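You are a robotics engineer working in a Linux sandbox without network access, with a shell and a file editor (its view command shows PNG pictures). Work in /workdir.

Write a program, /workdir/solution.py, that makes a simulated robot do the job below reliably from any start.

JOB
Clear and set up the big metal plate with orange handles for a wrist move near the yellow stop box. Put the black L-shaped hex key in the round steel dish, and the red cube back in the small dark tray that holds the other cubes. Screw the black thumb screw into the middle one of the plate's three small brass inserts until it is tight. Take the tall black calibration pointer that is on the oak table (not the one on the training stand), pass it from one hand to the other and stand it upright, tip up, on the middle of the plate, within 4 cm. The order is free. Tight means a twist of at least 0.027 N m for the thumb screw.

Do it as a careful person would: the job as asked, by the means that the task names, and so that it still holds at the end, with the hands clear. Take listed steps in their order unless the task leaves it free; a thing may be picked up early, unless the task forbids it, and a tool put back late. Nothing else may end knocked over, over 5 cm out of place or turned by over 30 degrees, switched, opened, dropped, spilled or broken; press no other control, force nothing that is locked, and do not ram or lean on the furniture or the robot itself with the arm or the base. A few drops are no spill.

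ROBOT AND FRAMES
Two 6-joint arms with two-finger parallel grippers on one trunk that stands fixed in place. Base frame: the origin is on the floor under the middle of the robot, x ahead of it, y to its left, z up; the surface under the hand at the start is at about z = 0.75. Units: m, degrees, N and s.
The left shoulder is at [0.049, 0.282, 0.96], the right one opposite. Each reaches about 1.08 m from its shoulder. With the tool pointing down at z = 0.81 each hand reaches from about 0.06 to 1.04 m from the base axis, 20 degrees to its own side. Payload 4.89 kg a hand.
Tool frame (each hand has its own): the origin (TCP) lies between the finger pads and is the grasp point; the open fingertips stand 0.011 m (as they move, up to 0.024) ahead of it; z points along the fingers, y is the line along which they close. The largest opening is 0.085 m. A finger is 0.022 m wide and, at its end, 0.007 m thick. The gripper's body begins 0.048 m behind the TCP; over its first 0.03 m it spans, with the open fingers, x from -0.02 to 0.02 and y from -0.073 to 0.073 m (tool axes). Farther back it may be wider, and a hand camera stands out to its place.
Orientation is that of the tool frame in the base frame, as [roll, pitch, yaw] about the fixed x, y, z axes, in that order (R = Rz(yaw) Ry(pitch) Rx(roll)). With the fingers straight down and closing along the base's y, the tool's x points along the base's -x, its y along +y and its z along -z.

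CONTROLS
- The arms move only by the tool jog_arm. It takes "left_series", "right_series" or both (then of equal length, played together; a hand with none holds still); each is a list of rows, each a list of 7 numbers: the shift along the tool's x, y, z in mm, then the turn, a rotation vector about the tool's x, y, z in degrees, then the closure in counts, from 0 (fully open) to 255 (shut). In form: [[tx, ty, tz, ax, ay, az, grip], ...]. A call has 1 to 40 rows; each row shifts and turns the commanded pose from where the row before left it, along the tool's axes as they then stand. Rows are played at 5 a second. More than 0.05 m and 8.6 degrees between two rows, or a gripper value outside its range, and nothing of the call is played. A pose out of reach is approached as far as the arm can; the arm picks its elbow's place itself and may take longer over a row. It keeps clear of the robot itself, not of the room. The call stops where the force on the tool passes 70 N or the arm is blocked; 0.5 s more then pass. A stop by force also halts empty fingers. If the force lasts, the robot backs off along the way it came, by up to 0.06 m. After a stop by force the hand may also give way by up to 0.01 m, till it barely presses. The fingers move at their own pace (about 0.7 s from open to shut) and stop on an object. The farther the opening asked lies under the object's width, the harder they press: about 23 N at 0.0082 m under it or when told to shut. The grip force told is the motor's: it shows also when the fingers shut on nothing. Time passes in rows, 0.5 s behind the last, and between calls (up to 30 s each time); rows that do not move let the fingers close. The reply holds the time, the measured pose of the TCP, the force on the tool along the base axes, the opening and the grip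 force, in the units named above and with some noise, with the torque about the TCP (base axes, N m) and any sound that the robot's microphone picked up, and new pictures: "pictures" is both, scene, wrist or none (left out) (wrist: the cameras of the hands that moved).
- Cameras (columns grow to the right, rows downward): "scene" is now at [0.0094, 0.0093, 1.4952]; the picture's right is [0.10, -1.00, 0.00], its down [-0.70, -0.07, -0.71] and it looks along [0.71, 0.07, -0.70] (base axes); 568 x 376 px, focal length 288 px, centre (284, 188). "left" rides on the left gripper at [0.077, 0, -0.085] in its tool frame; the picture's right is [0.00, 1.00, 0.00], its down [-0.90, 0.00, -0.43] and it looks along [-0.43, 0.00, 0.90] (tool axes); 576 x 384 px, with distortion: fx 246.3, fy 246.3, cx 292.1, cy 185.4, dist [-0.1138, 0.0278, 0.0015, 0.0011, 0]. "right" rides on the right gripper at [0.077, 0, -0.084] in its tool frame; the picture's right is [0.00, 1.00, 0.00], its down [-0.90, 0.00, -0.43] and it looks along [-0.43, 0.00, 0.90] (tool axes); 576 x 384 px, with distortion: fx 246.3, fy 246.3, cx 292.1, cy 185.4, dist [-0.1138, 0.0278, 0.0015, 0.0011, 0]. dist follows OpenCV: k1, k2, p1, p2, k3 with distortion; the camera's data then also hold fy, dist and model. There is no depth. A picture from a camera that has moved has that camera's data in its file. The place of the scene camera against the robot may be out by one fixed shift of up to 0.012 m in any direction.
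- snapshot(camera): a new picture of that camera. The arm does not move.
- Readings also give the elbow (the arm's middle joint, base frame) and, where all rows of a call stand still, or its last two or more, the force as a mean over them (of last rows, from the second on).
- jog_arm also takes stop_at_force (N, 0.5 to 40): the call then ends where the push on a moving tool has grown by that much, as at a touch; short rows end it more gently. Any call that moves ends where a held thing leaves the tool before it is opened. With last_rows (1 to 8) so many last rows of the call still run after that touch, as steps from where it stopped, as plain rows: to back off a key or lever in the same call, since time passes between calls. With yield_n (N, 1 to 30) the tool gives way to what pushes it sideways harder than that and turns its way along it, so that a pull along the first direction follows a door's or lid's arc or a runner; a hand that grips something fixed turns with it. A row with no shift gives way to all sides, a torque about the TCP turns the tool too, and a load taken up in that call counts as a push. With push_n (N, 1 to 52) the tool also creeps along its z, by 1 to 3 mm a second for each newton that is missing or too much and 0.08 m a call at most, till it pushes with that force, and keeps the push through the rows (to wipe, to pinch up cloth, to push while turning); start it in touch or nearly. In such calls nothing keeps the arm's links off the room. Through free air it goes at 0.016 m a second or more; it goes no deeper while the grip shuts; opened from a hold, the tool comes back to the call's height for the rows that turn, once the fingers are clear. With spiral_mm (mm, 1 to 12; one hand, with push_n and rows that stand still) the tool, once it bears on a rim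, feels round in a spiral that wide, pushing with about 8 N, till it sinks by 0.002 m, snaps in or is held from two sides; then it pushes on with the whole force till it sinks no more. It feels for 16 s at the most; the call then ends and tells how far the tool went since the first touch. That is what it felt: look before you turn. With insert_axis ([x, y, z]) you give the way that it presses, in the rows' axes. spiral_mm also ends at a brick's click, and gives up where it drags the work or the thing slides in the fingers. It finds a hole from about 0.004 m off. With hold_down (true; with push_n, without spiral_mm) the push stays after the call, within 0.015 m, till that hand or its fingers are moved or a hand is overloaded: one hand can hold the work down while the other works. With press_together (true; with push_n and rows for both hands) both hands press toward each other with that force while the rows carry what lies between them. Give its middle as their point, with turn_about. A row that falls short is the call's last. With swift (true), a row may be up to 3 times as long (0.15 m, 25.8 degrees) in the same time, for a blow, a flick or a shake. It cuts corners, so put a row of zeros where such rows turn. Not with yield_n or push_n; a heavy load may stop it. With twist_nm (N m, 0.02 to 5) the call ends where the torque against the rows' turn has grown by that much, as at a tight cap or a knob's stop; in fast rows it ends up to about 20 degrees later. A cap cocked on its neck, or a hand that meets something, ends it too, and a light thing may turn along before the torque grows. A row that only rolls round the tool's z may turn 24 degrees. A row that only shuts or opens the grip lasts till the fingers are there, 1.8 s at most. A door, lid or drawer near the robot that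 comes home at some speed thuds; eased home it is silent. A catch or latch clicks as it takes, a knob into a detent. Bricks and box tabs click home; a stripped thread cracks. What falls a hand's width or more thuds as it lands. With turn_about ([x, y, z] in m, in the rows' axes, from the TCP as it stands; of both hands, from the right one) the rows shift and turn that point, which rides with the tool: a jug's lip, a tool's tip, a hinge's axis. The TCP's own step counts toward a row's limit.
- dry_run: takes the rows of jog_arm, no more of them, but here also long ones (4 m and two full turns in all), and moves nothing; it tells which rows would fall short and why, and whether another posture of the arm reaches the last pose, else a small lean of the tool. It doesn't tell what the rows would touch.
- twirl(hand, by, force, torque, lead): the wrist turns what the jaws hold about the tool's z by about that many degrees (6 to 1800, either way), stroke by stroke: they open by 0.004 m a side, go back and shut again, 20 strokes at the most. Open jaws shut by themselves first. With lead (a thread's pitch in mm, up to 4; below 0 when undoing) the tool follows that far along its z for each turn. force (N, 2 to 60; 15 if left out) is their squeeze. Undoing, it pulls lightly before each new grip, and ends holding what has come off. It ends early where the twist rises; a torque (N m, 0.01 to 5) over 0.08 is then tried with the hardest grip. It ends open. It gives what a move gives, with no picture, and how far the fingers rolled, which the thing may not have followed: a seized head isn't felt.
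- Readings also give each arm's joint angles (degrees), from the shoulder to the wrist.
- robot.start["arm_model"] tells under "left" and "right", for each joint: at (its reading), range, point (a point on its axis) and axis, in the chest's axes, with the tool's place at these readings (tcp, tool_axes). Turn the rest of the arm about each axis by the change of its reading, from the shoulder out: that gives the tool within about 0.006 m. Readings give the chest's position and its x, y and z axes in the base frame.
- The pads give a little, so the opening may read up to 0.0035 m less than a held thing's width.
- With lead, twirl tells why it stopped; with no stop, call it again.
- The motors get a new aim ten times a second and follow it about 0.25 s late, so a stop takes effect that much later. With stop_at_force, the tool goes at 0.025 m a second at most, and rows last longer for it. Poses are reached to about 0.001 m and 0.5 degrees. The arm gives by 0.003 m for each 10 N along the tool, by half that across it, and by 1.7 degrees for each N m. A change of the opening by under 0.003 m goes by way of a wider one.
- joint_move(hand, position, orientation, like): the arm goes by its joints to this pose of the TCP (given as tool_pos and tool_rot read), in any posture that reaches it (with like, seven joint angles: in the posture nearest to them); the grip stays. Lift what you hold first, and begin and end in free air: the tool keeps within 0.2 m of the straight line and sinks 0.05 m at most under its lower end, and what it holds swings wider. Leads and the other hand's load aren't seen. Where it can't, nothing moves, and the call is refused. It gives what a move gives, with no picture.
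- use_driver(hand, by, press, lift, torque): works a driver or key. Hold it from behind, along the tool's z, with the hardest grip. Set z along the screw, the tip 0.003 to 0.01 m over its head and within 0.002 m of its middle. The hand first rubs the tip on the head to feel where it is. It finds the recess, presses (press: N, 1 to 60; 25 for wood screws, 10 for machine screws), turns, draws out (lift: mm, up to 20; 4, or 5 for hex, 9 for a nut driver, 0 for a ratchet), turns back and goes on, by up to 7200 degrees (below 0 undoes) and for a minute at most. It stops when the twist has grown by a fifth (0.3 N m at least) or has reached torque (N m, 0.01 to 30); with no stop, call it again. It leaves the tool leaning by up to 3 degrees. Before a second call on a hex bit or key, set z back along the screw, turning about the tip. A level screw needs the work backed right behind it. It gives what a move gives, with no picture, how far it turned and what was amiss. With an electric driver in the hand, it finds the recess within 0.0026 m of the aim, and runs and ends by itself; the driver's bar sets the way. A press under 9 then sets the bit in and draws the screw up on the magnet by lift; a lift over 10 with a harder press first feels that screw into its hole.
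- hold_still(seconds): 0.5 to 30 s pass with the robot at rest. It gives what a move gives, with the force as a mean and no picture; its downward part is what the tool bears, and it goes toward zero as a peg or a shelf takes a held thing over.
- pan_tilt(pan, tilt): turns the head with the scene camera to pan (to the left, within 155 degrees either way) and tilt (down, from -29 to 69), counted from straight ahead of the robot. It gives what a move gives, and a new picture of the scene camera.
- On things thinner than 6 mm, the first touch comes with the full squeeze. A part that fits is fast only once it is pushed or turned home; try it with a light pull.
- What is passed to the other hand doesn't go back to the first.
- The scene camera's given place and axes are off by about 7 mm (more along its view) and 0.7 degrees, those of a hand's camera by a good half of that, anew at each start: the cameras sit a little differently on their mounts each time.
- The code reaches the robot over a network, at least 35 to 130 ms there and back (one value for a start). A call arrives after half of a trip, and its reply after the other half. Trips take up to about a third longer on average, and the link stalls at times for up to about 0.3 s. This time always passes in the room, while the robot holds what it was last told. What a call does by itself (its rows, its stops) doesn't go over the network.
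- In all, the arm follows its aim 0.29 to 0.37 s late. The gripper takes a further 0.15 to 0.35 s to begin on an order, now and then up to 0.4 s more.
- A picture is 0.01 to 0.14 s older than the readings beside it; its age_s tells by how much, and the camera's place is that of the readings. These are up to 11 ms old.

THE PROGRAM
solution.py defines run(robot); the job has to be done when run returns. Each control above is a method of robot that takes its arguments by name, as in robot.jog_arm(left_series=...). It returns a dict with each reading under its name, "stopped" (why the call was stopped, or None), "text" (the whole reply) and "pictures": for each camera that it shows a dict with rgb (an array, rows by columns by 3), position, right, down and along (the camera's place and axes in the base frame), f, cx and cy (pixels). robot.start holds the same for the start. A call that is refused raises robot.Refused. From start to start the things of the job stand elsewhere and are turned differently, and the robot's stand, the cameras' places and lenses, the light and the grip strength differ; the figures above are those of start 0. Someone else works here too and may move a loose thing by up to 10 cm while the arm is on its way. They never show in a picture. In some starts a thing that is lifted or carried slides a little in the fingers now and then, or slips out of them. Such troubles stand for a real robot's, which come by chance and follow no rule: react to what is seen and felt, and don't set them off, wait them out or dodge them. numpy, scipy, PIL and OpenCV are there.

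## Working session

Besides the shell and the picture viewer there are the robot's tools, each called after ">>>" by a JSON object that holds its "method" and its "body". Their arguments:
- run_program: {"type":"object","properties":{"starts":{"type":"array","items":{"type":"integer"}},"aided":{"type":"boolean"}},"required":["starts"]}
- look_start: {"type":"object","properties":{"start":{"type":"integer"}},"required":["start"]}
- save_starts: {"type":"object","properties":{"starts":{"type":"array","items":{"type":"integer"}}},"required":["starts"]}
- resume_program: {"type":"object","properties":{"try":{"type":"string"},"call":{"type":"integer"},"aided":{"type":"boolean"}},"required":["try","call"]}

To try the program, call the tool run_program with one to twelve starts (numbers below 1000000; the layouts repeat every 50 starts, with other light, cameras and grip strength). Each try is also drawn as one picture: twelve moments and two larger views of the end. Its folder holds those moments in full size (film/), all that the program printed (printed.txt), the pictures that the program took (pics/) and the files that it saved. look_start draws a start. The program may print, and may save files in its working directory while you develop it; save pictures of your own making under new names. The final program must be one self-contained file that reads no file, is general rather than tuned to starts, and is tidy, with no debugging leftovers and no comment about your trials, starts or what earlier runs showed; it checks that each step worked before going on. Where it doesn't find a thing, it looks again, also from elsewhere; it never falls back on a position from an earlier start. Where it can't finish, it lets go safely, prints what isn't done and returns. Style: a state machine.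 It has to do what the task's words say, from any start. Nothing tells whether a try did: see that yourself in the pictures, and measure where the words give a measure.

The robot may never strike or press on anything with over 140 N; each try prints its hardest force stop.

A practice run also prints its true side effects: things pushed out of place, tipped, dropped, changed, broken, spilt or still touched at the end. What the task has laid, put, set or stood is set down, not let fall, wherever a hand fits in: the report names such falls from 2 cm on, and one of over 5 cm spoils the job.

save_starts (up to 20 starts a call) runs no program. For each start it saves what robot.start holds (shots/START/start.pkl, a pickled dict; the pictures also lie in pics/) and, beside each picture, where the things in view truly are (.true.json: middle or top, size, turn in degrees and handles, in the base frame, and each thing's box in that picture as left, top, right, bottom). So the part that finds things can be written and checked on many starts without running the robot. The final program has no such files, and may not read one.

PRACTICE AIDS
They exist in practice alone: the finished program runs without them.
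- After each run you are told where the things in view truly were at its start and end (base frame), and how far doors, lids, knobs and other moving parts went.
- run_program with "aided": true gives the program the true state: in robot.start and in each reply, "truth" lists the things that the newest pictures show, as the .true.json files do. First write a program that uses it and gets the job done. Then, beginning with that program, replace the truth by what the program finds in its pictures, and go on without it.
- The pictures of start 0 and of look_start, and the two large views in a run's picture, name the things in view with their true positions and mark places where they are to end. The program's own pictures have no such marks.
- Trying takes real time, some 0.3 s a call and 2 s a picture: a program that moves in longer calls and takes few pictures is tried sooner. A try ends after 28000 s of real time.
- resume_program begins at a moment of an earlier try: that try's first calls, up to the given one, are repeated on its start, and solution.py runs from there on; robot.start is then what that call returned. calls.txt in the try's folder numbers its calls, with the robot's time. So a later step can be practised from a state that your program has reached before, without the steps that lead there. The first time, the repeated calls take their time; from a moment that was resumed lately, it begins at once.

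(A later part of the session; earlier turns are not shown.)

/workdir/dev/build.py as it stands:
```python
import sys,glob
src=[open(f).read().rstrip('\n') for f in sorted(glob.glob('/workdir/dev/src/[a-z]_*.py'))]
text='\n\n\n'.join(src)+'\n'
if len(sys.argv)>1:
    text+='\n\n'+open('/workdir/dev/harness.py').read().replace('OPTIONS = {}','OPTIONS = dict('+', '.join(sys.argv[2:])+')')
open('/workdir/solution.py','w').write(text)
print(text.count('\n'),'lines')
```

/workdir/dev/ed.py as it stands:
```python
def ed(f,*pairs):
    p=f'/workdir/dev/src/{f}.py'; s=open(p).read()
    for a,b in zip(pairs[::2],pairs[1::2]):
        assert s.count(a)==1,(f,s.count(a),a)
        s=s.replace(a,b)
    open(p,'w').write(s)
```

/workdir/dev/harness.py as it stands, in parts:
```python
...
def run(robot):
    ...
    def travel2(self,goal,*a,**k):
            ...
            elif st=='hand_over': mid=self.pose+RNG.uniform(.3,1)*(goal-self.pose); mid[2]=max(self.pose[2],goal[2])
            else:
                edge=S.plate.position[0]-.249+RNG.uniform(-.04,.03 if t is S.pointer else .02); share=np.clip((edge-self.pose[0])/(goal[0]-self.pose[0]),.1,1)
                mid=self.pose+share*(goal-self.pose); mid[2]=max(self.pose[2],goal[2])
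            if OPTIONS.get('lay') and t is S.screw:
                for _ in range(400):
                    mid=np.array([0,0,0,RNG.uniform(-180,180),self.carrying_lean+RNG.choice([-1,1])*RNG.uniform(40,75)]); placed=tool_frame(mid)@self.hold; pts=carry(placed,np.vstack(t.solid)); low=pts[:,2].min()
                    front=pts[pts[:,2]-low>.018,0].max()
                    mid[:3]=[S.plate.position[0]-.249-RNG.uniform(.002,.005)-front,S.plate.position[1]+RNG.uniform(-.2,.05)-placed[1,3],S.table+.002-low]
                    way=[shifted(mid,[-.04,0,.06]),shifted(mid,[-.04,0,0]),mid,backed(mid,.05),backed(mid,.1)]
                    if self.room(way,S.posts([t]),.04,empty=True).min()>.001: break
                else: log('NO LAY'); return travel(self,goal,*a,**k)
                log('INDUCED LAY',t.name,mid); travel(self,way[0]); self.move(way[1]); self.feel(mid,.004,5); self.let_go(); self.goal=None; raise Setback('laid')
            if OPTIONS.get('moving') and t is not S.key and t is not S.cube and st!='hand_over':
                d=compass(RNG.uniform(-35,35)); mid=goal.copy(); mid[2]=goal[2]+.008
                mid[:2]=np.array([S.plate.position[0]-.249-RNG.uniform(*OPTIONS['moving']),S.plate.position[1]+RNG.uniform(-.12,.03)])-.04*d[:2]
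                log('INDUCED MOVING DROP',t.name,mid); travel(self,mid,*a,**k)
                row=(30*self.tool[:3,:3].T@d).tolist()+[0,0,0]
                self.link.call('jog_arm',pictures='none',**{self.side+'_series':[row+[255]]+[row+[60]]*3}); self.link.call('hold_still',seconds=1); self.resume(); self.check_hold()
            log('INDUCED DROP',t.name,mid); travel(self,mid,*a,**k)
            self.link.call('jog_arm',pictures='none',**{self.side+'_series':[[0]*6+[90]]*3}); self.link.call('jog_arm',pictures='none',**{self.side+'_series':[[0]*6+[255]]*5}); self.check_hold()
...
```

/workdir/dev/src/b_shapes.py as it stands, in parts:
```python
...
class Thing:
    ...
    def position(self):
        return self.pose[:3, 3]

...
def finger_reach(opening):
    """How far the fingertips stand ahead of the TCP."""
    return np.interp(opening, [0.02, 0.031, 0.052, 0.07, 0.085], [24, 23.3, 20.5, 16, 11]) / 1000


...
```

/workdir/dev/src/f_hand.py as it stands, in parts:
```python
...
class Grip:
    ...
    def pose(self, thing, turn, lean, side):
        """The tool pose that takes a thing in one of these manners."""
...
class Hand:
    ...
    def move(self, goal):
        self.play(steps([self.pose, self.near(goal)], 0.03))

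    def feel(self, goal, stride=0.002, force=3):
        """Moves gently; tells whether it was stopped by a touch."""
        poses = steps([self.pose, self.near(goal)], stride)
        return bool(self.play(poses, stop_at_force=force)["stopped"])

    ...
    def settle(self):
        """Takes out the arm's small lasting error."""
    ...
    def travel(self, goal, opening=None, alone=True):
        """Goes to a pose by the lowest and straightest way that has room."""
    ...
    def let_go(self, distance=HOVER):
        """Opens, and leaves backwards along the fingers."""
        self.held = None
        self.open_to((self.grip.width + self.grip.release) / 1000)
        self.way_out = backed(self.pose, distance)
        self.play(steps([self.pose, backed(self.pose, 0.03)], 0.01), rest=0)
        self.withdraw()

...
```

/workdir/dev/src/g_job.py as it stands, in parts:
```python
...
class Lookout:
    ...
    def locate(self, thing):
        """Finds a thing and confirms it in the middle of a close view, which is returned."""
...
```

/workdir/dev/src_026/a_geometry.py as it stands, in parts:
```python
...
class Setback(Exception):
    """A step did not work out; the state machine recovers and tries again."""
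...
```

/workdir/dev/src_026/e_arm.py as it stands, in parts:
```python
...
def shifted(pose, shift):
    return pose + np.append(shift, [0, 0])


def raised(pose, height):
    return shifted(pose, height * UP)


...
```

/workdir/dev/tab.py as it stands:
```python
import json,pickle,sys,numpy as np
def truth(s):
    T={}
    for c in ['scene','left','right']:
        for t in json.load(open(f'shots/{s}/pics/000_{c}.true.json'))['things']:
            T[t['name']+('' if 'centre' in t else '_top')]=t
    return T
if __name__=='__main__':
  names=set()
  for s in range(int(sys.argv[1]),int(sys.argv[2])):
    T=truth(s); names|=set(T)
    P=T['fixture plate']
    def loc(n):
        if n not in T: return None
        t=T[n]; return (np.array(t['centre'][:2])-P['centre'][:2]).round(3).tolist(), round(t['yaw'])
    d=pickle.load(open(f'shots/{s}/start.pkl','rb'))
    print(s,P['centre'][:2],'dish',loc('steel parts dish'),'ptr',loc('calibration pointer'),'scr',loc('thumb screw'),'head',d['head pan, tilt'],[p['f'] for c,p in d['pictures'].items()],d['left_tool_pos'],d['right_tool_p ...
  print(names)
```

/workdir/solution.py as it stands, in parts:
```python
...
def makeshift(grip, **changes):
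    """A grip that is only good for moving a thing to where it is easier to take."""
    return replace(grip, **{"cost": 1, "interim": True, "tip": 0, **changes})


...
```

>>> {"method": "run_program", "body": {"starts": [200,204,213], "aided": true}}

```text
start 200: the program ran to its end; ended at 193 s after 90 calls; force stops 0; side effects: none; picture: runs/031_start200/film.png
truly, at the start (base frame, m): hex key middle [0.87, -0.13, 0.784], turned -90.0 degrees; parts dish top [0.511, -0.045, 0.764], turned -87.0 degrees; red practice cube middle [0.85, 0.04, 0.797], turned -90.0 degrees; cube tray top [0.562, 0.235, 0.752], turned -90.0 degrees; middle threaded brass insert middle [0.729, -0.023, 0.778], turned -90.0 degrees; calibration pointer middle [0.381, -0.161, 0.818], turned -130.0 degrees; fixture plate middle [0.907, 0.04, 0.785], turned -90.0 degrees; yellow box stop release knob middle [0.735, 0.247, 0.874], turned to -0.0 degrees (shut 0.0, open 40.0); yellow stop box middle [0.735, 0.254, 0.823], turned -90.0 degrees; yellow practice cube middle [0.581, 0.273, 0.768], turned -91.0 degrees; black practice cube middle [0.581, 0.235, 0.768], turned -89.0 degrees; blue practice cube middle [0.543, 0.235, 0.768], turned -90.0 degrees; green practice cube middle [0.543, 0.197, 0.768], turned -88.0 degrees; cube tray middle [0.562, 0.235, 0.758], turned -90.0 degrees; steel parts dish middle [0.511, -0.045, 0.771], turned -87.0 degrees; thumb screw middle [0.45, 0.07, 0.764], turned -90.0 degrees
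truly, at the end (base frame, m): parts dish top [0.511, -0.045, 0.764], turned -87.0 degrees; red practice cube middle [0.85, 0.04, 0.797], turned -90.0 degrees; cube tray top [0.562, 0.235, 0.752], turned -90.0 degrees; calibration pointer middle [0.381, -0.161, 0.818], turned -130.0 degrees; fixture plate middle [0.907, 0.04, 0.785], turned -90.0 degrees; turntable power switch middle [0.352, -0.8, 0.823], turned to 0.0 degrees (shut 0.0, open 60.0); turntable mode switch middle [0.352, -0.855, 0.823], turned to 0.0 degrees (shut 0.0, open 60.0)
truly, parts that move: yellow box stop release knob turns from 0 (shut) to 40 (open) degrees: -0 at the start, -0 to -0 on the way, -0 at the end; yellow box stop button slides from 0 (shut) to 5 (open) mm: -0 at the start, -0 to -0 on the way, -0 at the end; mouse wheel turns from 0 (shut) to 360 (open) degrees: -0 at the start, -0 to -0 on the way, -0 at the end; turntable power switch turns from 0 (shut) to 60 (open) degrees: 0 at the start, 0 to 0 on the way, 0 at the end; turntable mode switch turns from 0 (shut) to 60 (open) degrees: 0 at the start, 0 to 0 on the way, 0 at the end
All done.

start 204: the program ran to its end; ended at 434 s after 228 calls; force stops 0; side effects: none; picture: runs/031_start204/film.png
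truly, at the start (base frame, m): hex key middle [0.82, -0.18, 0.784], turned -90.0 degrees; parts dish top [0.343, -0.368, 0.764], turned -25.0 degrees; red practice cube middle [0.8, -0.01, 0.797], turned -90.0 degrees; cube tray top [0.512, 0.185, 0.752], turned -90.0 degrees; calibration pointer middle [0.454, -0.148, 0.818], turned 32.0 degrees; fixture plate middle [0.857, -0.01, 0.785], turned -90.0 degrees; yellow box stop release knob middle [0.685, 0.197, 0.874], turned to -0.0 degrees (shut 0.0, open 40.0); yellow stop box middle [0.685, 0.204, 0.823], turned -90.0 degrees; black practice cube middle [0.531, 0.185, 0.768], turned -89.0 degrees; yellow practice cube middle [0.531, 0.223, 0.768], turned -91.0 degrees; blue practice cube middle [0.493, 0.185, 0.768], turned -90.0 degrees; green practice cube middle [0.493, 0.147, 0.768], turned -88.0 degrees; cube tray middle [0.512, 0.185, 0.758], turned -90.0 degrees; thumb screw middle [0.4, 0.02, 0.764], turned -90.0 degrees; steel parts dish middle [0.343, -0.368, 0.771], turned -25.0 degrees
truly, at the end (base frame, m): hex key middle [0.82, -0.18, 0.784], turned -90.0 degrees; parts dish top [0.343, -0.368, 0.764], turned -25.0 degrees; red practice cube middle [0.8, -0.01, 0.797], turned -90.0 degrees; cube tray top [0.512, 0.185, 0.752], turned -90.0 degrees; calibration pointer middle [0.454, -0.148, 0.818], turned 32.0 degrees; fixture plate middle [0.857, -0.01, 0.785], turned -90.0 degrees; steel parts dish middle [0.343, -0.368, 0.771], turned -25.0 degrees; turntable power switch middle [0.302, -0.85, 0.823], turned to 0.0 degrees (shut 0.0, open 60.0)
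truly, parts that move: yellow box stop release knob turns from 0 (shut) to 40 (open) degrees: -0 at the start, -0 to -0 on the way, -0 at the end; yellow box stop button slides from 0 (shut) to 5 (open) mm: -0 at the start, -0 to -0 on the way, -0 at the end; mouse wheel turns from 0 (shut) to 360 (open) degrees: -0 at the start, -0 to -0 on the way, -0 at the end; turntable power switch turns from 0 (shut) to 60 (open) degrees: 0 at the start, 0 to 0 on the way, 0 at the end
SEAT: laid
SEAT: laid
SEAT: laid
SEAT: laid
All done.

start 213: the program ran to its end; ended at 189 s after 80 calls; force stops 0; side effects: none; picture: runs/031_start213/film.png
truly, at the start (base frame, m): hex key middle [0.87, -0.08, 0.784], turned -90.0 degrees; parts dish top [0.488, -0.272, 0.764], turned 148.0 degrees; red practice cube middle [0.85, 0.09, 0.797], turned -90.0 degrees; cube tray top [0.562, 0.285, 0.752], turned -90.0 degrees; calibration pointer middle [0.416, 0.05, 0.818], turned -23.0 degrees; fixture plate middle [0.907, 0.09, 0.785], turned -90.0 degrees; yellow box stop release knob middle [0.735, 0.297, 0.874], turned to -0.0 degrees (shut 0.0, open 40.0); yellow practice cube middle [0.581, 0.323, 0.768], turned -91.0 degrees; yellow stop box middle [0.735, 0.304, 0.823], turned -90.0 degrees; black practice cube middle [0.581, 0.285, 0.768], turned -89.0 degrees; blue practice cube middle [0.543, 0.285, 0.768], turned -90.0 degrees; green practice cube middle [0.543, 0.247, 0.768], turned -88.0 degrees; cube tray middle [0.562, 0.285, 0.758], turned -90.0 degrees; steel parts dish middle [0.488, -0.272, 0.771], turned 148.0 degrees; thumb screw middle [0.45, 0.12, 0.764], turned -90.0 degrees
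truly, at the end (base frame, m): hex key middle [0.87, -0.08, 0.784], turned -90.0 degrees; parts dish top [0.488, -0.272, 0.764], turned 148.0 degrees; red practice cube middle [0.85, 0.09, 0.797], turned -90.0 degrees; cube tray top [0.562, 0.285, 0.752], turned -90.0 degrees; calibration pointer middle [0.416, 0.05, 0.818], turned -23.0 degrees; fixture plate middle [0.907, 0.09, 0.785], turned -90.0 degrees; turntable power switch middle [0.352, -0.75, 0.823], turned to 0.0 degrees (shut 0.0, open 60.0); turntable mode switch middle [0.352, -0.805, 0.823], turned to 0.0 degrees (shut 0.0, open 60.0); steel parts dish middle [0.488, -0.272, 0.771], turned 148.0 degrees; yellow practice cube middle [0.581, 0.323, 0.768], turned -91.0 degrees; blue practice cube middle [0.543, 0.285, 0.768], turned -90.0 degrees; turntable speed switch middle [0.352, -0.86, 0.823], turned to 0.0 degrees (shut 0.0, open 60.0)
truly, parts that move: yellow box stop release knob turns from 0 (shut) to 40 (open) degrees: -0 at the start, -0 to -0 on the way, -0 at the end; turntable power switch turns from 0 (shut) to 60 (open) degrees: 0 at the start, 0 to 0 on the way, 0 at the end; yellow box stop button slides from 0 (shut) to 5 (open) mm: -0 at the start, -0 to -0 on the way, -0 at the end; mouse wheel turns from 0 (shut) to 360 (open) degrees: -0 at the start, -0 to -0 on the way, -0 at the end; turntable mode switch turns from 0 (shut) to 60 (open) degrees: 0 at the start, 0 to 0 on the way, 0 at the end; turntable speed switch turns from 0 (shut) to 60 (open) degrees: 0 at the start, 0 to 0 on the way, 0 at the end
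All done.
```

```bash
cd /workdir && for s in 200 204 213; do echo == $s; sed -n '/STATE PICK/,$p' runs/031_start$s/log.txt | grep -E "LAY|SETBACK pick|plan|spot[23]|ERROR|slide_c" | sed 's/  */ /g; s/thumb screw //' | cut -c1-110; done
```

```text
== 200
 125.6 plan ('left', (0, 0, 0), (320, 0, 1), '')
 151.5 slide_clear -> True
 154.1 NO LAY
== 204
 119.7 plan ('right', (0, 0, 0), (40, 0, 1), '')
 141.2 slide_clear -> True
 143.9 INDUCED LAY [ 0.5793 -0.0342 0.7766 -174.2765 -52.9952]
 169.5 spot3 OK 0.97 at [ 0.5902 -0.0376 0.7616] yaw -178 lying err [ 0.2 0.4 -0.4] pic#27 cpu 0.5
 169.5 plan ('left', (0, 0, 0), (180, 35, 1), '')
 200.1 slide_clear -> True
 202.7 INDUCED LAY [ 0.5956 0.0087 0.7888 0.5093 -12.7347]
 224.0 spot3 OK 1.03 at [0.5924 0.0091 0.7616] yaw -179 lying err [ 0.4 0.1 -0.4] pic#33 cpu 0.6
 224.0 plan ('left', (0, 0, 0), (180, 35, 1), '')
 249.7 slide_clear -> True
 252.4 INDUCED LAY [ 0.5946 0.0059 0.7895 -1.8196 -13.8521]
 273.9 spot3 OK 0.96 at [0.568 0.0007 0.7644] yaw -174 head down err [0. 0.7 0.4] pic#39 cpu 0.4
 273.9 plan ('left', (0, 0, 0), (160, 45, 1), '')
 295.0 slide_clear -> True
 325.9 spot3 OK 0.93 at [0.4584 0.0291 0.7592] yaw -229 leaning err [ 0.4 -0.9 0.2] pic#45 cpu 0.6
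 325.9 plan ('left', (0, 0, 0), (180, 30, 1), '')
 346.4 slide_clear -> True
 349.1 INDUCED LAY [ 0.5873 -0.0647 0.787 -5.0691 13.0988]
 370.5 spot3 OK 1.05 at [ 0.5924 -0.0655 0.7616] yaw -185 lying err [ 0.4 0.5 -0.4] pic#51 cpu 0.6
 370.5 plan ('left', (0, 0, 0), (180, 35, 1), '')
 391.0 slide_clear -> True
== 213
 127.7 plan ('left', (0, 0, 0), (260, 15, 1), '')
 151.5 slide_clear -> True
 154.3 NO LAY
```

```bash
cd /workdir/dev && python3 - <<'EOF'
s=open('harness.py').read()
s=s.replace("RNG.uniform(.002,.005)-front","RNG.uniform(.012,.05)-front")
s=s.replace("self.let_go(); self.goal=None; raise Setback('laid')","""self.let_go(); J=G['job']; J.lookout.locate(t)
                p=np.array([*(t.position[:2]-[.045,0]),S.table+.002+finger_reach(0),90*self.arm.sign*-1,0]); travel(self,raised(p,.1),.0001); self.move(p); self.settle(); e=self.pose.copy(); e[0]=S.plate.position[0]-.249-.0225
                self.feel(e,.004,3); self.move(shifted(self.pose,[-.01,0,0])); self.move(raised(self.pose,.1)); self.goal=None; raise Setback('laid')""")
open('harness.py','w').write(s)
EOF
cd .. && python3 dev/build.py dev "only=['thumb screw']" "drop=['thumb screw']" times=5 lay=1 notwirl=1
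```

```text
1949 lines
```

>>> {"method": "run_program", "body": {"starts": [204,207,218], "aided": true}}

```text
start 204: the program ran to its end; ended at 968 s after 510 calls; force stops 0; side effects: none; picture: runs/032_start204/film.png
truly, at the start (base frame, m): hex key middle [0.82, -0.18, 0.784], turned -90.0 degrees; parts dish top [0.343, -0.368, 0.764], turned -25.0 degrees; red practice cube middle [0.8, -0.01, 0.797], turned -90.0 degrees; cube tray top [0.512, 0.185, 0.752], turned -90.0 degrees; calibration pointer middle [0.454, -0.148, 0.818], turned 32.0 degrees; fixture plate middle [0.857, -0.01, 0.785], turned -90.0 degrees; yellow box stop release knob middle [0.685, 0.197, 0.874], turned to -0.0 degrees (shut 0.0, open 40.0); yellow stop box middle [0.685, 0.204, 0.823], turned -90.0 degrees; black practice cube middle [0.531, 0.185, 0.768], turned -89.0 degrees; yellow practice cube middle [0.531, 0.223, 0.768], turned -91.0 degrees; blue practice cube middle [0.493, 0.185, 0.768], turned -90.0 degrees; green practice cube middle [0.493, 0.147, 0.768], turned -88.0 degrees; cube tray middle [0.512, 0.185, 0.758], turned -90.0 degrees; thumb screw middle [0.4, 0.02, 0.764], turned -90.0 degrees; steel parts dish middle [0.343, -0.368, 0.771], turned -25.0 degrees
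truly, at the end (base frame, m): hex key middle [0.82, -0.18, 0.784], turned -90.0 degrees; parts dish top [0.343, -0.368, 0.764], turned -25.0 degrees; red practice cube middle [0.8, -0.01, 0.797], turned -90.0 degrees; cube tray top [0.512, 0.185, 0.752], turned -90.0 degrees; calibration pointer middle [0.454, -0.148, 0.818], turned 32.0 degrees; fixture plate middle [0.857, -0.01, 0.785], turned -90.0 degrees; steel parts dish middle [0.343, -0.368, 0.771], turned -25.0 degrees; turntable power switch middle [0.302, -0.85, 0.823], turned to 0.0 degrees (shut 0.0, open 60.0)
truly, parts that move: yellow box stop release knob turns from 0 (shut) to 40 (open) degrees: -0 at the start, -0 to -0 on the way, -0 at the end; yellow box stop button slides from 0 (shut) to 5 (open) mm: -0 at the start, -0 to -0 on the way, -0 at the end; mouse wheel turns from 0 (shut) to 360 (open) degrees: -0 at the start, -0 to -0 on the way, -0 at the end; laptop lid turns from 0 (shut) to 113 (open) degrees: 113.1 at the start, 113.1 to 113.1 on the way, 113.1 at the end; laptop space key slides from 0 (shut) to 1 (open) mm: -0 at the start, -0 to -0 on the way, -0 at the end; laptop enter key slides from 0 (shut) to 1 (open) mm: -0 at the start, -0 to -0 on the way, -0 at the end; laptop power key slides from 0 (shut) to 1 (open) mm: -0 at the start, -0 to -0 on the way, -0 at the end; turntable power switch turns from 0 (shut) to 60 (open) degrees: 0 at the start, 0 to 0 on the way, 0 at the end
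SEAT: laid
PICK: the thumb screw is no longer where it was
SEAT: laid
SEAT: laid
SEAT: laid
SEAT: laid
All done.

start 207: the program ran to its end; ended at 958 s after 489 calls; force stops 0; side effects: none; picture: runs/032_start207/film.png
truly, at the start (base frame, m): hex key middle [0.87, -0.18, 0.784], turned -90.0 degrees; parts dish top [0.386, -0.352, 0.764], turned -4.0 degrees; red practice cube middle [0.85, -0.01, 0.797], turned -90.0 degrees; cube tray top [0.562, 0.185, 0.752], turned -90.0 degrees; calibration pointer middle [0.332, -0.068, 0.818], turned -130.0 degrees; fixture plate middle [0.907, -0.01, 0.785], turned -90.0 degrees; yellow box stop release knob middle [0.735, 0.197, 0.874], turned to -0.0 degrees (shut 0.0, open 40.0); blue practice cube middle [0.543, 0.185, 0.768], turned -90.0 degrees; green practice cube middle [0.543, 0.147, 0.768], turned -88.0 degrees; black practice cube middle [0.581, 0.185, 0.768], turned -89.0 degrees; yellow practice cube middle [0.581, 0.223, 0.768], turned -91.0 degrees; cube tray middle [0.562, 0.185, 0.758], turned -90.0 degrees; yellow stop box middle [0.735, 0.204, 0.823], turned -90.0 degrees; thumb screw middle [0.45, 0.02, 0.764], turned -90.0 degrees; steel parts dish middle [0.386, -0.352, 0.771], turned -4.0 degrees
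truly, at the end (base frame, m): hex key middle [0.87, -0.18, 0.784], turned -90.0 degrees; parts dish top [0.386, -0.352, 0.764], turned -4.0 degrees; red practice cube middle [0.85, -0.01, 0.797], turned -90.0 degrees; cube tray top [0.562, 0.185, 0.752], turned -90.0 degrees; middle threaded brass insert middle [0.729, -0.073, 0.778], turned -90.0 degrees; calibration pointer middle [0.332, -0.068, 0.818], turned -130.0 degrees; fixture plate middle [0.907, -0.01, 0.785], turned -90.0 degrees; steel parts dish middle [0.386, -0.352, 0.771], turned -4.0 degrees; turntable power switch middle [0.352, -0.85, 0.823], turned to 0.0 degrees (shut 0.0, open 60.0)
truly, parts that move: yellow box stop release knob turns from 0 (shut) to 40 (open) degrees: -0 at the start, -0 to -0 on the way, -0 at the end; yellow box stop button slides from 0 (shut) to 5 (open) mm: -0 at the start, -0 to -0 on the way, -0 at the end; mouse wheel turns from 0 (shut) to 360 (open) degrees: -0 at the start, -0 to -0 on the way, -0 at the end; turntable power switch turns from 0 (shut) to 60 (open) degrees: 0 at the start, 0 to 0 on the way, 0 at the end
SEAT: laid
SEAT: laid
PICK: no room to take the thumb screw
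PICK: no room to take the thumb screw
SEAT: laid
SEAT: laid
SEAT: laid
All done.

start 218: the program ran to its end; ended at 748 s after 390 calls; force stops 0; side effects: none; picture: runs/032_start218/film.png
truly, at the start (base frame, m): hex key middle [0.92, -0.13, 0.784], turned -90.0 degrees; parts dish top [0.514, -0.338, 0.764], turned 178.0 degrees; red practice cube middle [0.9, 0.04, 0.797], turned -90.0 degrees; cube tray top [0.612, 0.235, 0.752], turned -90.0 degrees; calibration pointer middle [0.337, 0.014, 0.818], turned -96.0 degrees; fixture plate middle [0.957, 0.04, 0.785], turned -90.0 degrees; steel parts dish middle [0.514, -0.338, 0.771], turned 178.0 degrees; yellow box stop release knob middle [0.785, 0.246, 0.874], turned to -0.0 degrees (shut 0.0, open 40.0); green practice cube middle [0.593, 0.197, 0.768], turned -88.0 degrees; thumb screw middle [0.5, 0.07, 0.764], turned -90.0 degrees; blue practice cube middle [0.593, 0.235, 0.768], turned -90.0 degrees; black practice cube middle [0.631, 0.235, 0.768], turned -89.0 degrees; yellow practice cube middle [0.631, 0.273, 0.768], turned -91.0 degrees; cube tray middle [0.612, 0.235, 0.758], turned -90.0 degrees; yellow stop box middle [0.785, 0.254, 0.823], turned -90.0 degrees
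truly, at the end (base frame, m): hex key middle [0.92, -0.13, 0.784], turned -90.0 degrees; parts dish top [0.514, -0.338, 0.764], turned 178.0 degrees; red practice cube middle [0.9, 0.04, 0.797], turned -90.0 degrees; cube tray top [0.612, 0.235, 0.752], turned -90.0 degrees; calibration pointer middle [0.337, 0.014, 0.818], turned -96.0 degrees; fixture plate middle [0.957, 0.04, 0.785], turned -90.0 degrees; turntable power switch middle [0.402, -0.8, 0.823], turned to 0.0 degrees (shut 0.0, open 60.0); steel parts dish middle [0.514, -0.338, 0.771], turned 178.0 degrees; turntable mode switch middle [0.402, -0.855, 0.823], turned to 0.0 degrees (shut 0.0, open 60.0)
truly, parts that move: yellow box stop release knob turns from 0 (shut) to 40 (open) degrees: -0 at the start, -0 to -0 on the way, -0 at the end; turntable power switch turns from 0 (shut) to 60 (open) degrees: 0 at the start, 0 to 0 on the way, 0 at the end; yellow box stop button slides from 0 (shut) to 5 (open) mm: -0 at the start, -0 to -0 on the way, -0 at the end; mouse wheel turns from 0 (shut) to 360 (open) degrees: -0 at the start, -0 to -0 on the way, -0 at the end; turntable mode switch turns from 0 (shut) to 60 (open) degrees: 0 at the start, 0 to 0 on the way, 0 at the end
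SEAT: laid
PICK: the thumb screw slipped out of the right hand
SEAT: laid
SEAT: laid
SEAT: laid
SEAT: the thumb screw slipped out of the left hand
All done.
```

```bash
cd /workdir && for s in 204 207 218; do echo == $s; awk '/SETBACK seat laid/{f=1} /STATE SEAT/{f=0} f' runs/032_start$s/log.txt | grep -E "SETBACK|plan|spot[23]|ERROR|slide_c" | sed 's/  */ /g; s/thumb screw //' | cut -c1-100 | awk '/spot/{last=$0; next} /plan/{print last " >> " $0; next} !/slide_clear -> True/{print}' | sed 's/pic#.* >>/>>/' | cut -c1-150; done
```

```text
== 204
 181.3 SETBACK seat laid
 206.4 spot3 OK 0.64 at [ 0.5988 -0.1108 0.7613] yaw 2 lying err [-1.2 0.2 -0.7] >>  206.4 plan ('right', (0, 0, -4), (0, 14, -1), '')
 224.9 SETBACK pick the is no longer where it was
 259.8 spot3 OK 0.68 at [ 0.5984 -0.1113 0.7613] yaw 4 lying err [-1.6 -0.3 -0.7] >>  259.8 plan ('right', (0, 0, -4), (354, 14, 1), '')
 317.9 spot3 OK 1.05 at [ 0.5088 -0.0297 0.7613] yaw 5 lying err [-0.2 -0.7 -0.7] >>  317.9 plan ('right', (0, 0, 0), (180, 35, -1), '')
 373.3 SETBACK seat laid
 382.6 spot3 OK 0.98 at [ 0.5696 -0.034 0.7589] yaw -9 leaning err [-0.4 0. -0.1] >>  382.6 plan ('right', (0, 0, 0), (180, 30, -1), '')
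 448.6 SETBACK seat laid
 473.4 spot3 OK 0.63 at [0.6049 0.0039 0.7641] yaw -179 head down err [-5.1 0.9 4.1] >>  473.4 plan ('right', (0, 0, 0), (180, 14, 1), '')
 529.4 spot3 OK 0.97 at [ 0.5137 -0.0298 0.7589] yaw -183 leaning err [ 0.7 0.2 -0.1] >>  529.4 plan ('right', (0, 0, 0), (180, 40, 1), '')
 594.7 SETBACK seat laid
 604.0 spot3 OK 1.02 at [ 0.584 -0.1164 0.7613] yaw -270 lying err [-0. -0.4 -0.7] >>  604.0 plan ('right', (0, 0, -4), (258, 14, 1), '')
 652.7 spot3 OK 1.00 at [ 0.511 -0.0364 0.7613] yaw -258 lying err [ 0. -0.4 -0.7] >>  652.7 plan ('right', (0, 0, 0), (180, 35, -1), '')
 715.1 SETBACK seat laid
 787.8 spot3 OK 0.71 at [0.6062 0.0657 0.7641] yaw -180 head down err [ 0.2 -0.3 0.1] >>  787.8 plan ('left', (0, 0, 0), (180, 14, 1), '')
 843.1 spot3 OK 1.00 at [0.515 0.0419 0.7641] yaw -178 head down err [ 0. -0.1 0.1] >>  843.1 plan ('left', (0, 0, 0), (160, 45, 1), '')
 895.6 spot3 OK 0.95 at [0.4605 0.0274 0.7589] yaw -229 leaning err [ 0.5 -0.6 -0.1] >>  895.6 plan ('left', (0, 0, 0), (180, 30, 1), '')
== 207
 188.1 SETBACK seat laid
 200.3 spot3 OK 0.71 at [0.6478 0.0069 0.7614] yaw -13 lying err [-1.2 -0.1 -0.6] >>  200.3 plan ('right', (0, 0, -4), (12, 14, 1), '')
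 257.8 spot3 OK 1.06 at [ 0.5581 -0.0288 0.7614] yaw -12 lying err [ 0.1 0.2 -0.6] >>  257.8 plan ('right', (0, 0, 0), (180, 35, -1), '')
 323.0 SETBACK seat laid
 367.2 spot3 OK 0.66 at [ 0.6627 -0.0318 0.7614] yaw -180 lying err [ 0.7 0.2 -0.6] >>  367.2 plan None
 367.2 SETBACK pick no room to take the thumb screw
 415.5 spot3 OK 0.72 at [ 0.662 -0.0323 0.7614] yaw -183 lying err [-0. -0.3 -0.6] >>  415.5 plan None
 415.5 SETBACK pick no room to take the thumb screw
 430.7 spot3 OK 0.66 at [ 0.6616 -0.032 0.7614] yaw -181 lying err [-0.4 -0. -0.6] >>  430.7 plan ('right', (0, 0, -4), (180, 14, 1), '')
 494.6 spot3 OK 1.05 at [ 0.5745 -0.0295 0.7614] yaw -179 lying err [ 0.5 0.5 -0.6] >>  494.6 plan ('left', (0, 0, 0), (180, 35, -1), '')
 570.6 SETBACK seat laid
 582.9 spot3 OK 0.96 at [ 0.6252 -0.0142 0.7614] yaw -270 lying err [ 0.2 -0.2 -0.6] >>  582.9 plan ('left', (0, 0, -4), (270, 14, 1), '')
 630.8 spot3 OK 0.99 at [ 0.5648 -0.0341 0.7614] yaw 89 lying err [-0.2 -0.1 -0.6] >>  630.8 plan ('right', (0, 0, 0), (180, 35, -1), '')
 700.6 SETBACK seat laid
 710.5 spot3 OK 0.89 at [ 0.6335 -0.2058 0.7614] yaw 28 lying err [-0.5 -0.8 -0.6] >>  710.5 plan ('right', (0, 0, -4), (330, 14, 1), '')
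 763.3 spot3 OK 1.01 at [ 0.5585 -0.0346 0.7614] yaw 27 lying err [-0.5 0.4 -0.6] >>  763.3 plan ('right', (0, 0, 0), (180, 35, -1), '')
 824.0 SETBACK seat laid
 834.0 spot3 OK 1.02 at [ 0.624 -0.1364 0.7589] yaw -24 leaning err [-1. 0.6 -0.1] >>  834.0 plan ('right', (0, 0, 0), (0, 20, 1), '')
 888.8 spot3 OK 1.00 at [ 0.5612 -0.0252 0.7589] yaw -40 leaning err [-0.8 -0.2 -0.1] >>  888.8 plan ('right', (0, 0, 0), (180, 30, -1), '')
== 218
 201.6 SETBACK seat laid
 246.0 spot3 OK 0.69 at [ 0.712 -0.0157 0.7613] yaw -179 lying err [ 0. 0.3 -0.7] >>  246.0 plan ('right', (0, 0, -4), (180, 14, 1), '')
 299.4 spot3 OK 1.01 at [0.6233 0.0188 0.7613] yaw -180 lying err [ 0.3 -0.2 -0.7] >>  299.4 plan ('right', (0, 0, 0), (180, 35, 1), '')
 325.6 SETBACK pick the slipped out of the right hand
 335.9 spot3 OK 1.03 at [0.5791 0.0193 0.7613] yaw 1 lying err [-0.9 0.3 -0.7] >>  335.9 plan ('right', (0, 0, 0), (180, 35, -1), '')
 391.2 SETBACK seat laid
 403.4 spot3 OK 0.73 at [ 0.6981 -0.0308 0.7613] yaw -12 lying err [-0.9 0.2 -0.7] >>  403.4 plan ('right', (0, 0, -4), (12, 14, 1), '')
 459.3 spot3 OK 1.05 at [0.6087 0.0221 0.7613] yaw -10 lying err [-0.3 0.1 -0.7] >>  459.3 plan ('right', (0, 0, 0), (180, 35, -1), '')
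 518.4 SETBACK seat laid
 528.2 spot3 OK 1.00 at [ 0.6764 -0.1415 0.7613] yaw -21 lying err [-0.6 -0.5 -0.7] >>  528.2 plan ('right', (0, 0, 0), (0, 20, 1), '')
 578.3 spot3 OK 1.04 at [0.6074 0.0204 0.7613] yaw 1 lying err [-0.6 -0.6 -0.7] >>  578.3 plan ('left', (0, 0, 0), (180, 35, -1), '')
 640.2 SETBACK seat laid
 649.8 spot3 OK 0.98 at [0.6598 0.057 0.7588] yaw 39 leaning err [-0.2 0. -0.2] >>  649.8 plan ('left', (0, 0, 0), (180, 30, -1), '')
```

```bash
cd /workdir/dev && python3 - <<'EOF'
from ed import ed
ed('f_hand',
'def rough(width, dip, asides=(5,), **changes):', 'def rough(width, dip, most_aside=15, **changes):',
'''    return [makeshift(pinch, aside=aside, cost=1.6 + 0.08 * aside, **changes) for aside in asides]
''',
'''    return [makeshift(pinch, aside=aside, cost=1.6 + 0.08 * aside, **changes)
            for aside in range(3, most_aside + 1, 3)]
''',
'*rough(34, dip=-2.5)]', '*rough(34, dip=-2.5, most_aside=6)]',
'*rough(24, dip=8)]', '*rough(24, dip=8, most_aside=9)]',
'dip=8.5, asides=(3, 6, 9, 12), point', 'dip=8.5, point',
'dip=9, asides=(3, 6, 9, 12), point', 'dip=9, point',
'asides=(5, 8, 11, 13), becomes="head down"', 'becomes="head down"')
EOF
(timeout 500 python3 cover5.py 13 20 edge screw > o1.txt 2>&1 &  (timeout 200 python3 cover5.py 13 20 edge cube; timeout 300 python3 mock.py 8 20 1 0.004 | grep -oE "^[0-9]+ [0-9]+ t=[0-9]+|All done|Not done.*|GROUND|TIGHT|Trace.*" | tr '\n' ' ') > o2.txt 2>&1 ; wait); cat o1.txt o2.txt; cd ..; python3 dev/build.py; awk 'length>100' solution.py; python3 -m pyflakes solution.py 2>&1 | head; grep -nE "open\(|pickle|truth|print\(" solution.py; cp -r dev/src dev/src_033
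```

```text
thumb screw upright {0: 12, 1: 8} [] 25s
thumb screw head down {4: 11, 2: 6, 5: 2, 1: 1} [] 72s
thumb screw lying {1: 1, 4: 7, 2: 8, 3: 3, 0: 1} [] 53s
thumb screw leaning {2: 15, 3: 2, 5: 1, 4: 2} [] 45s
red cube upright {1: 12, 0: 8} [] 10s
8 8 t=626 All done 9 9 t=620 All done 10 10 t=669 All done 11 11 t=620 All done 12 12 t=654 All done 13 13 t=660 All done 14 14 t=621 All done 15 15 t=624 All done 16 16 t=616 All done 17 17 t=611 All done 18 18 t=619 All done 19 19 t=666 All done 1811 lines
python3.13: No module named pyflakes
1331:                print(f"{state.name}: {failure}")
1360:                print(f"MAP: {failure}")
1576:                print(f"FINISH: {failure}")
1578:        print(f"Not done: {undone}." if undone else "All done.")
```

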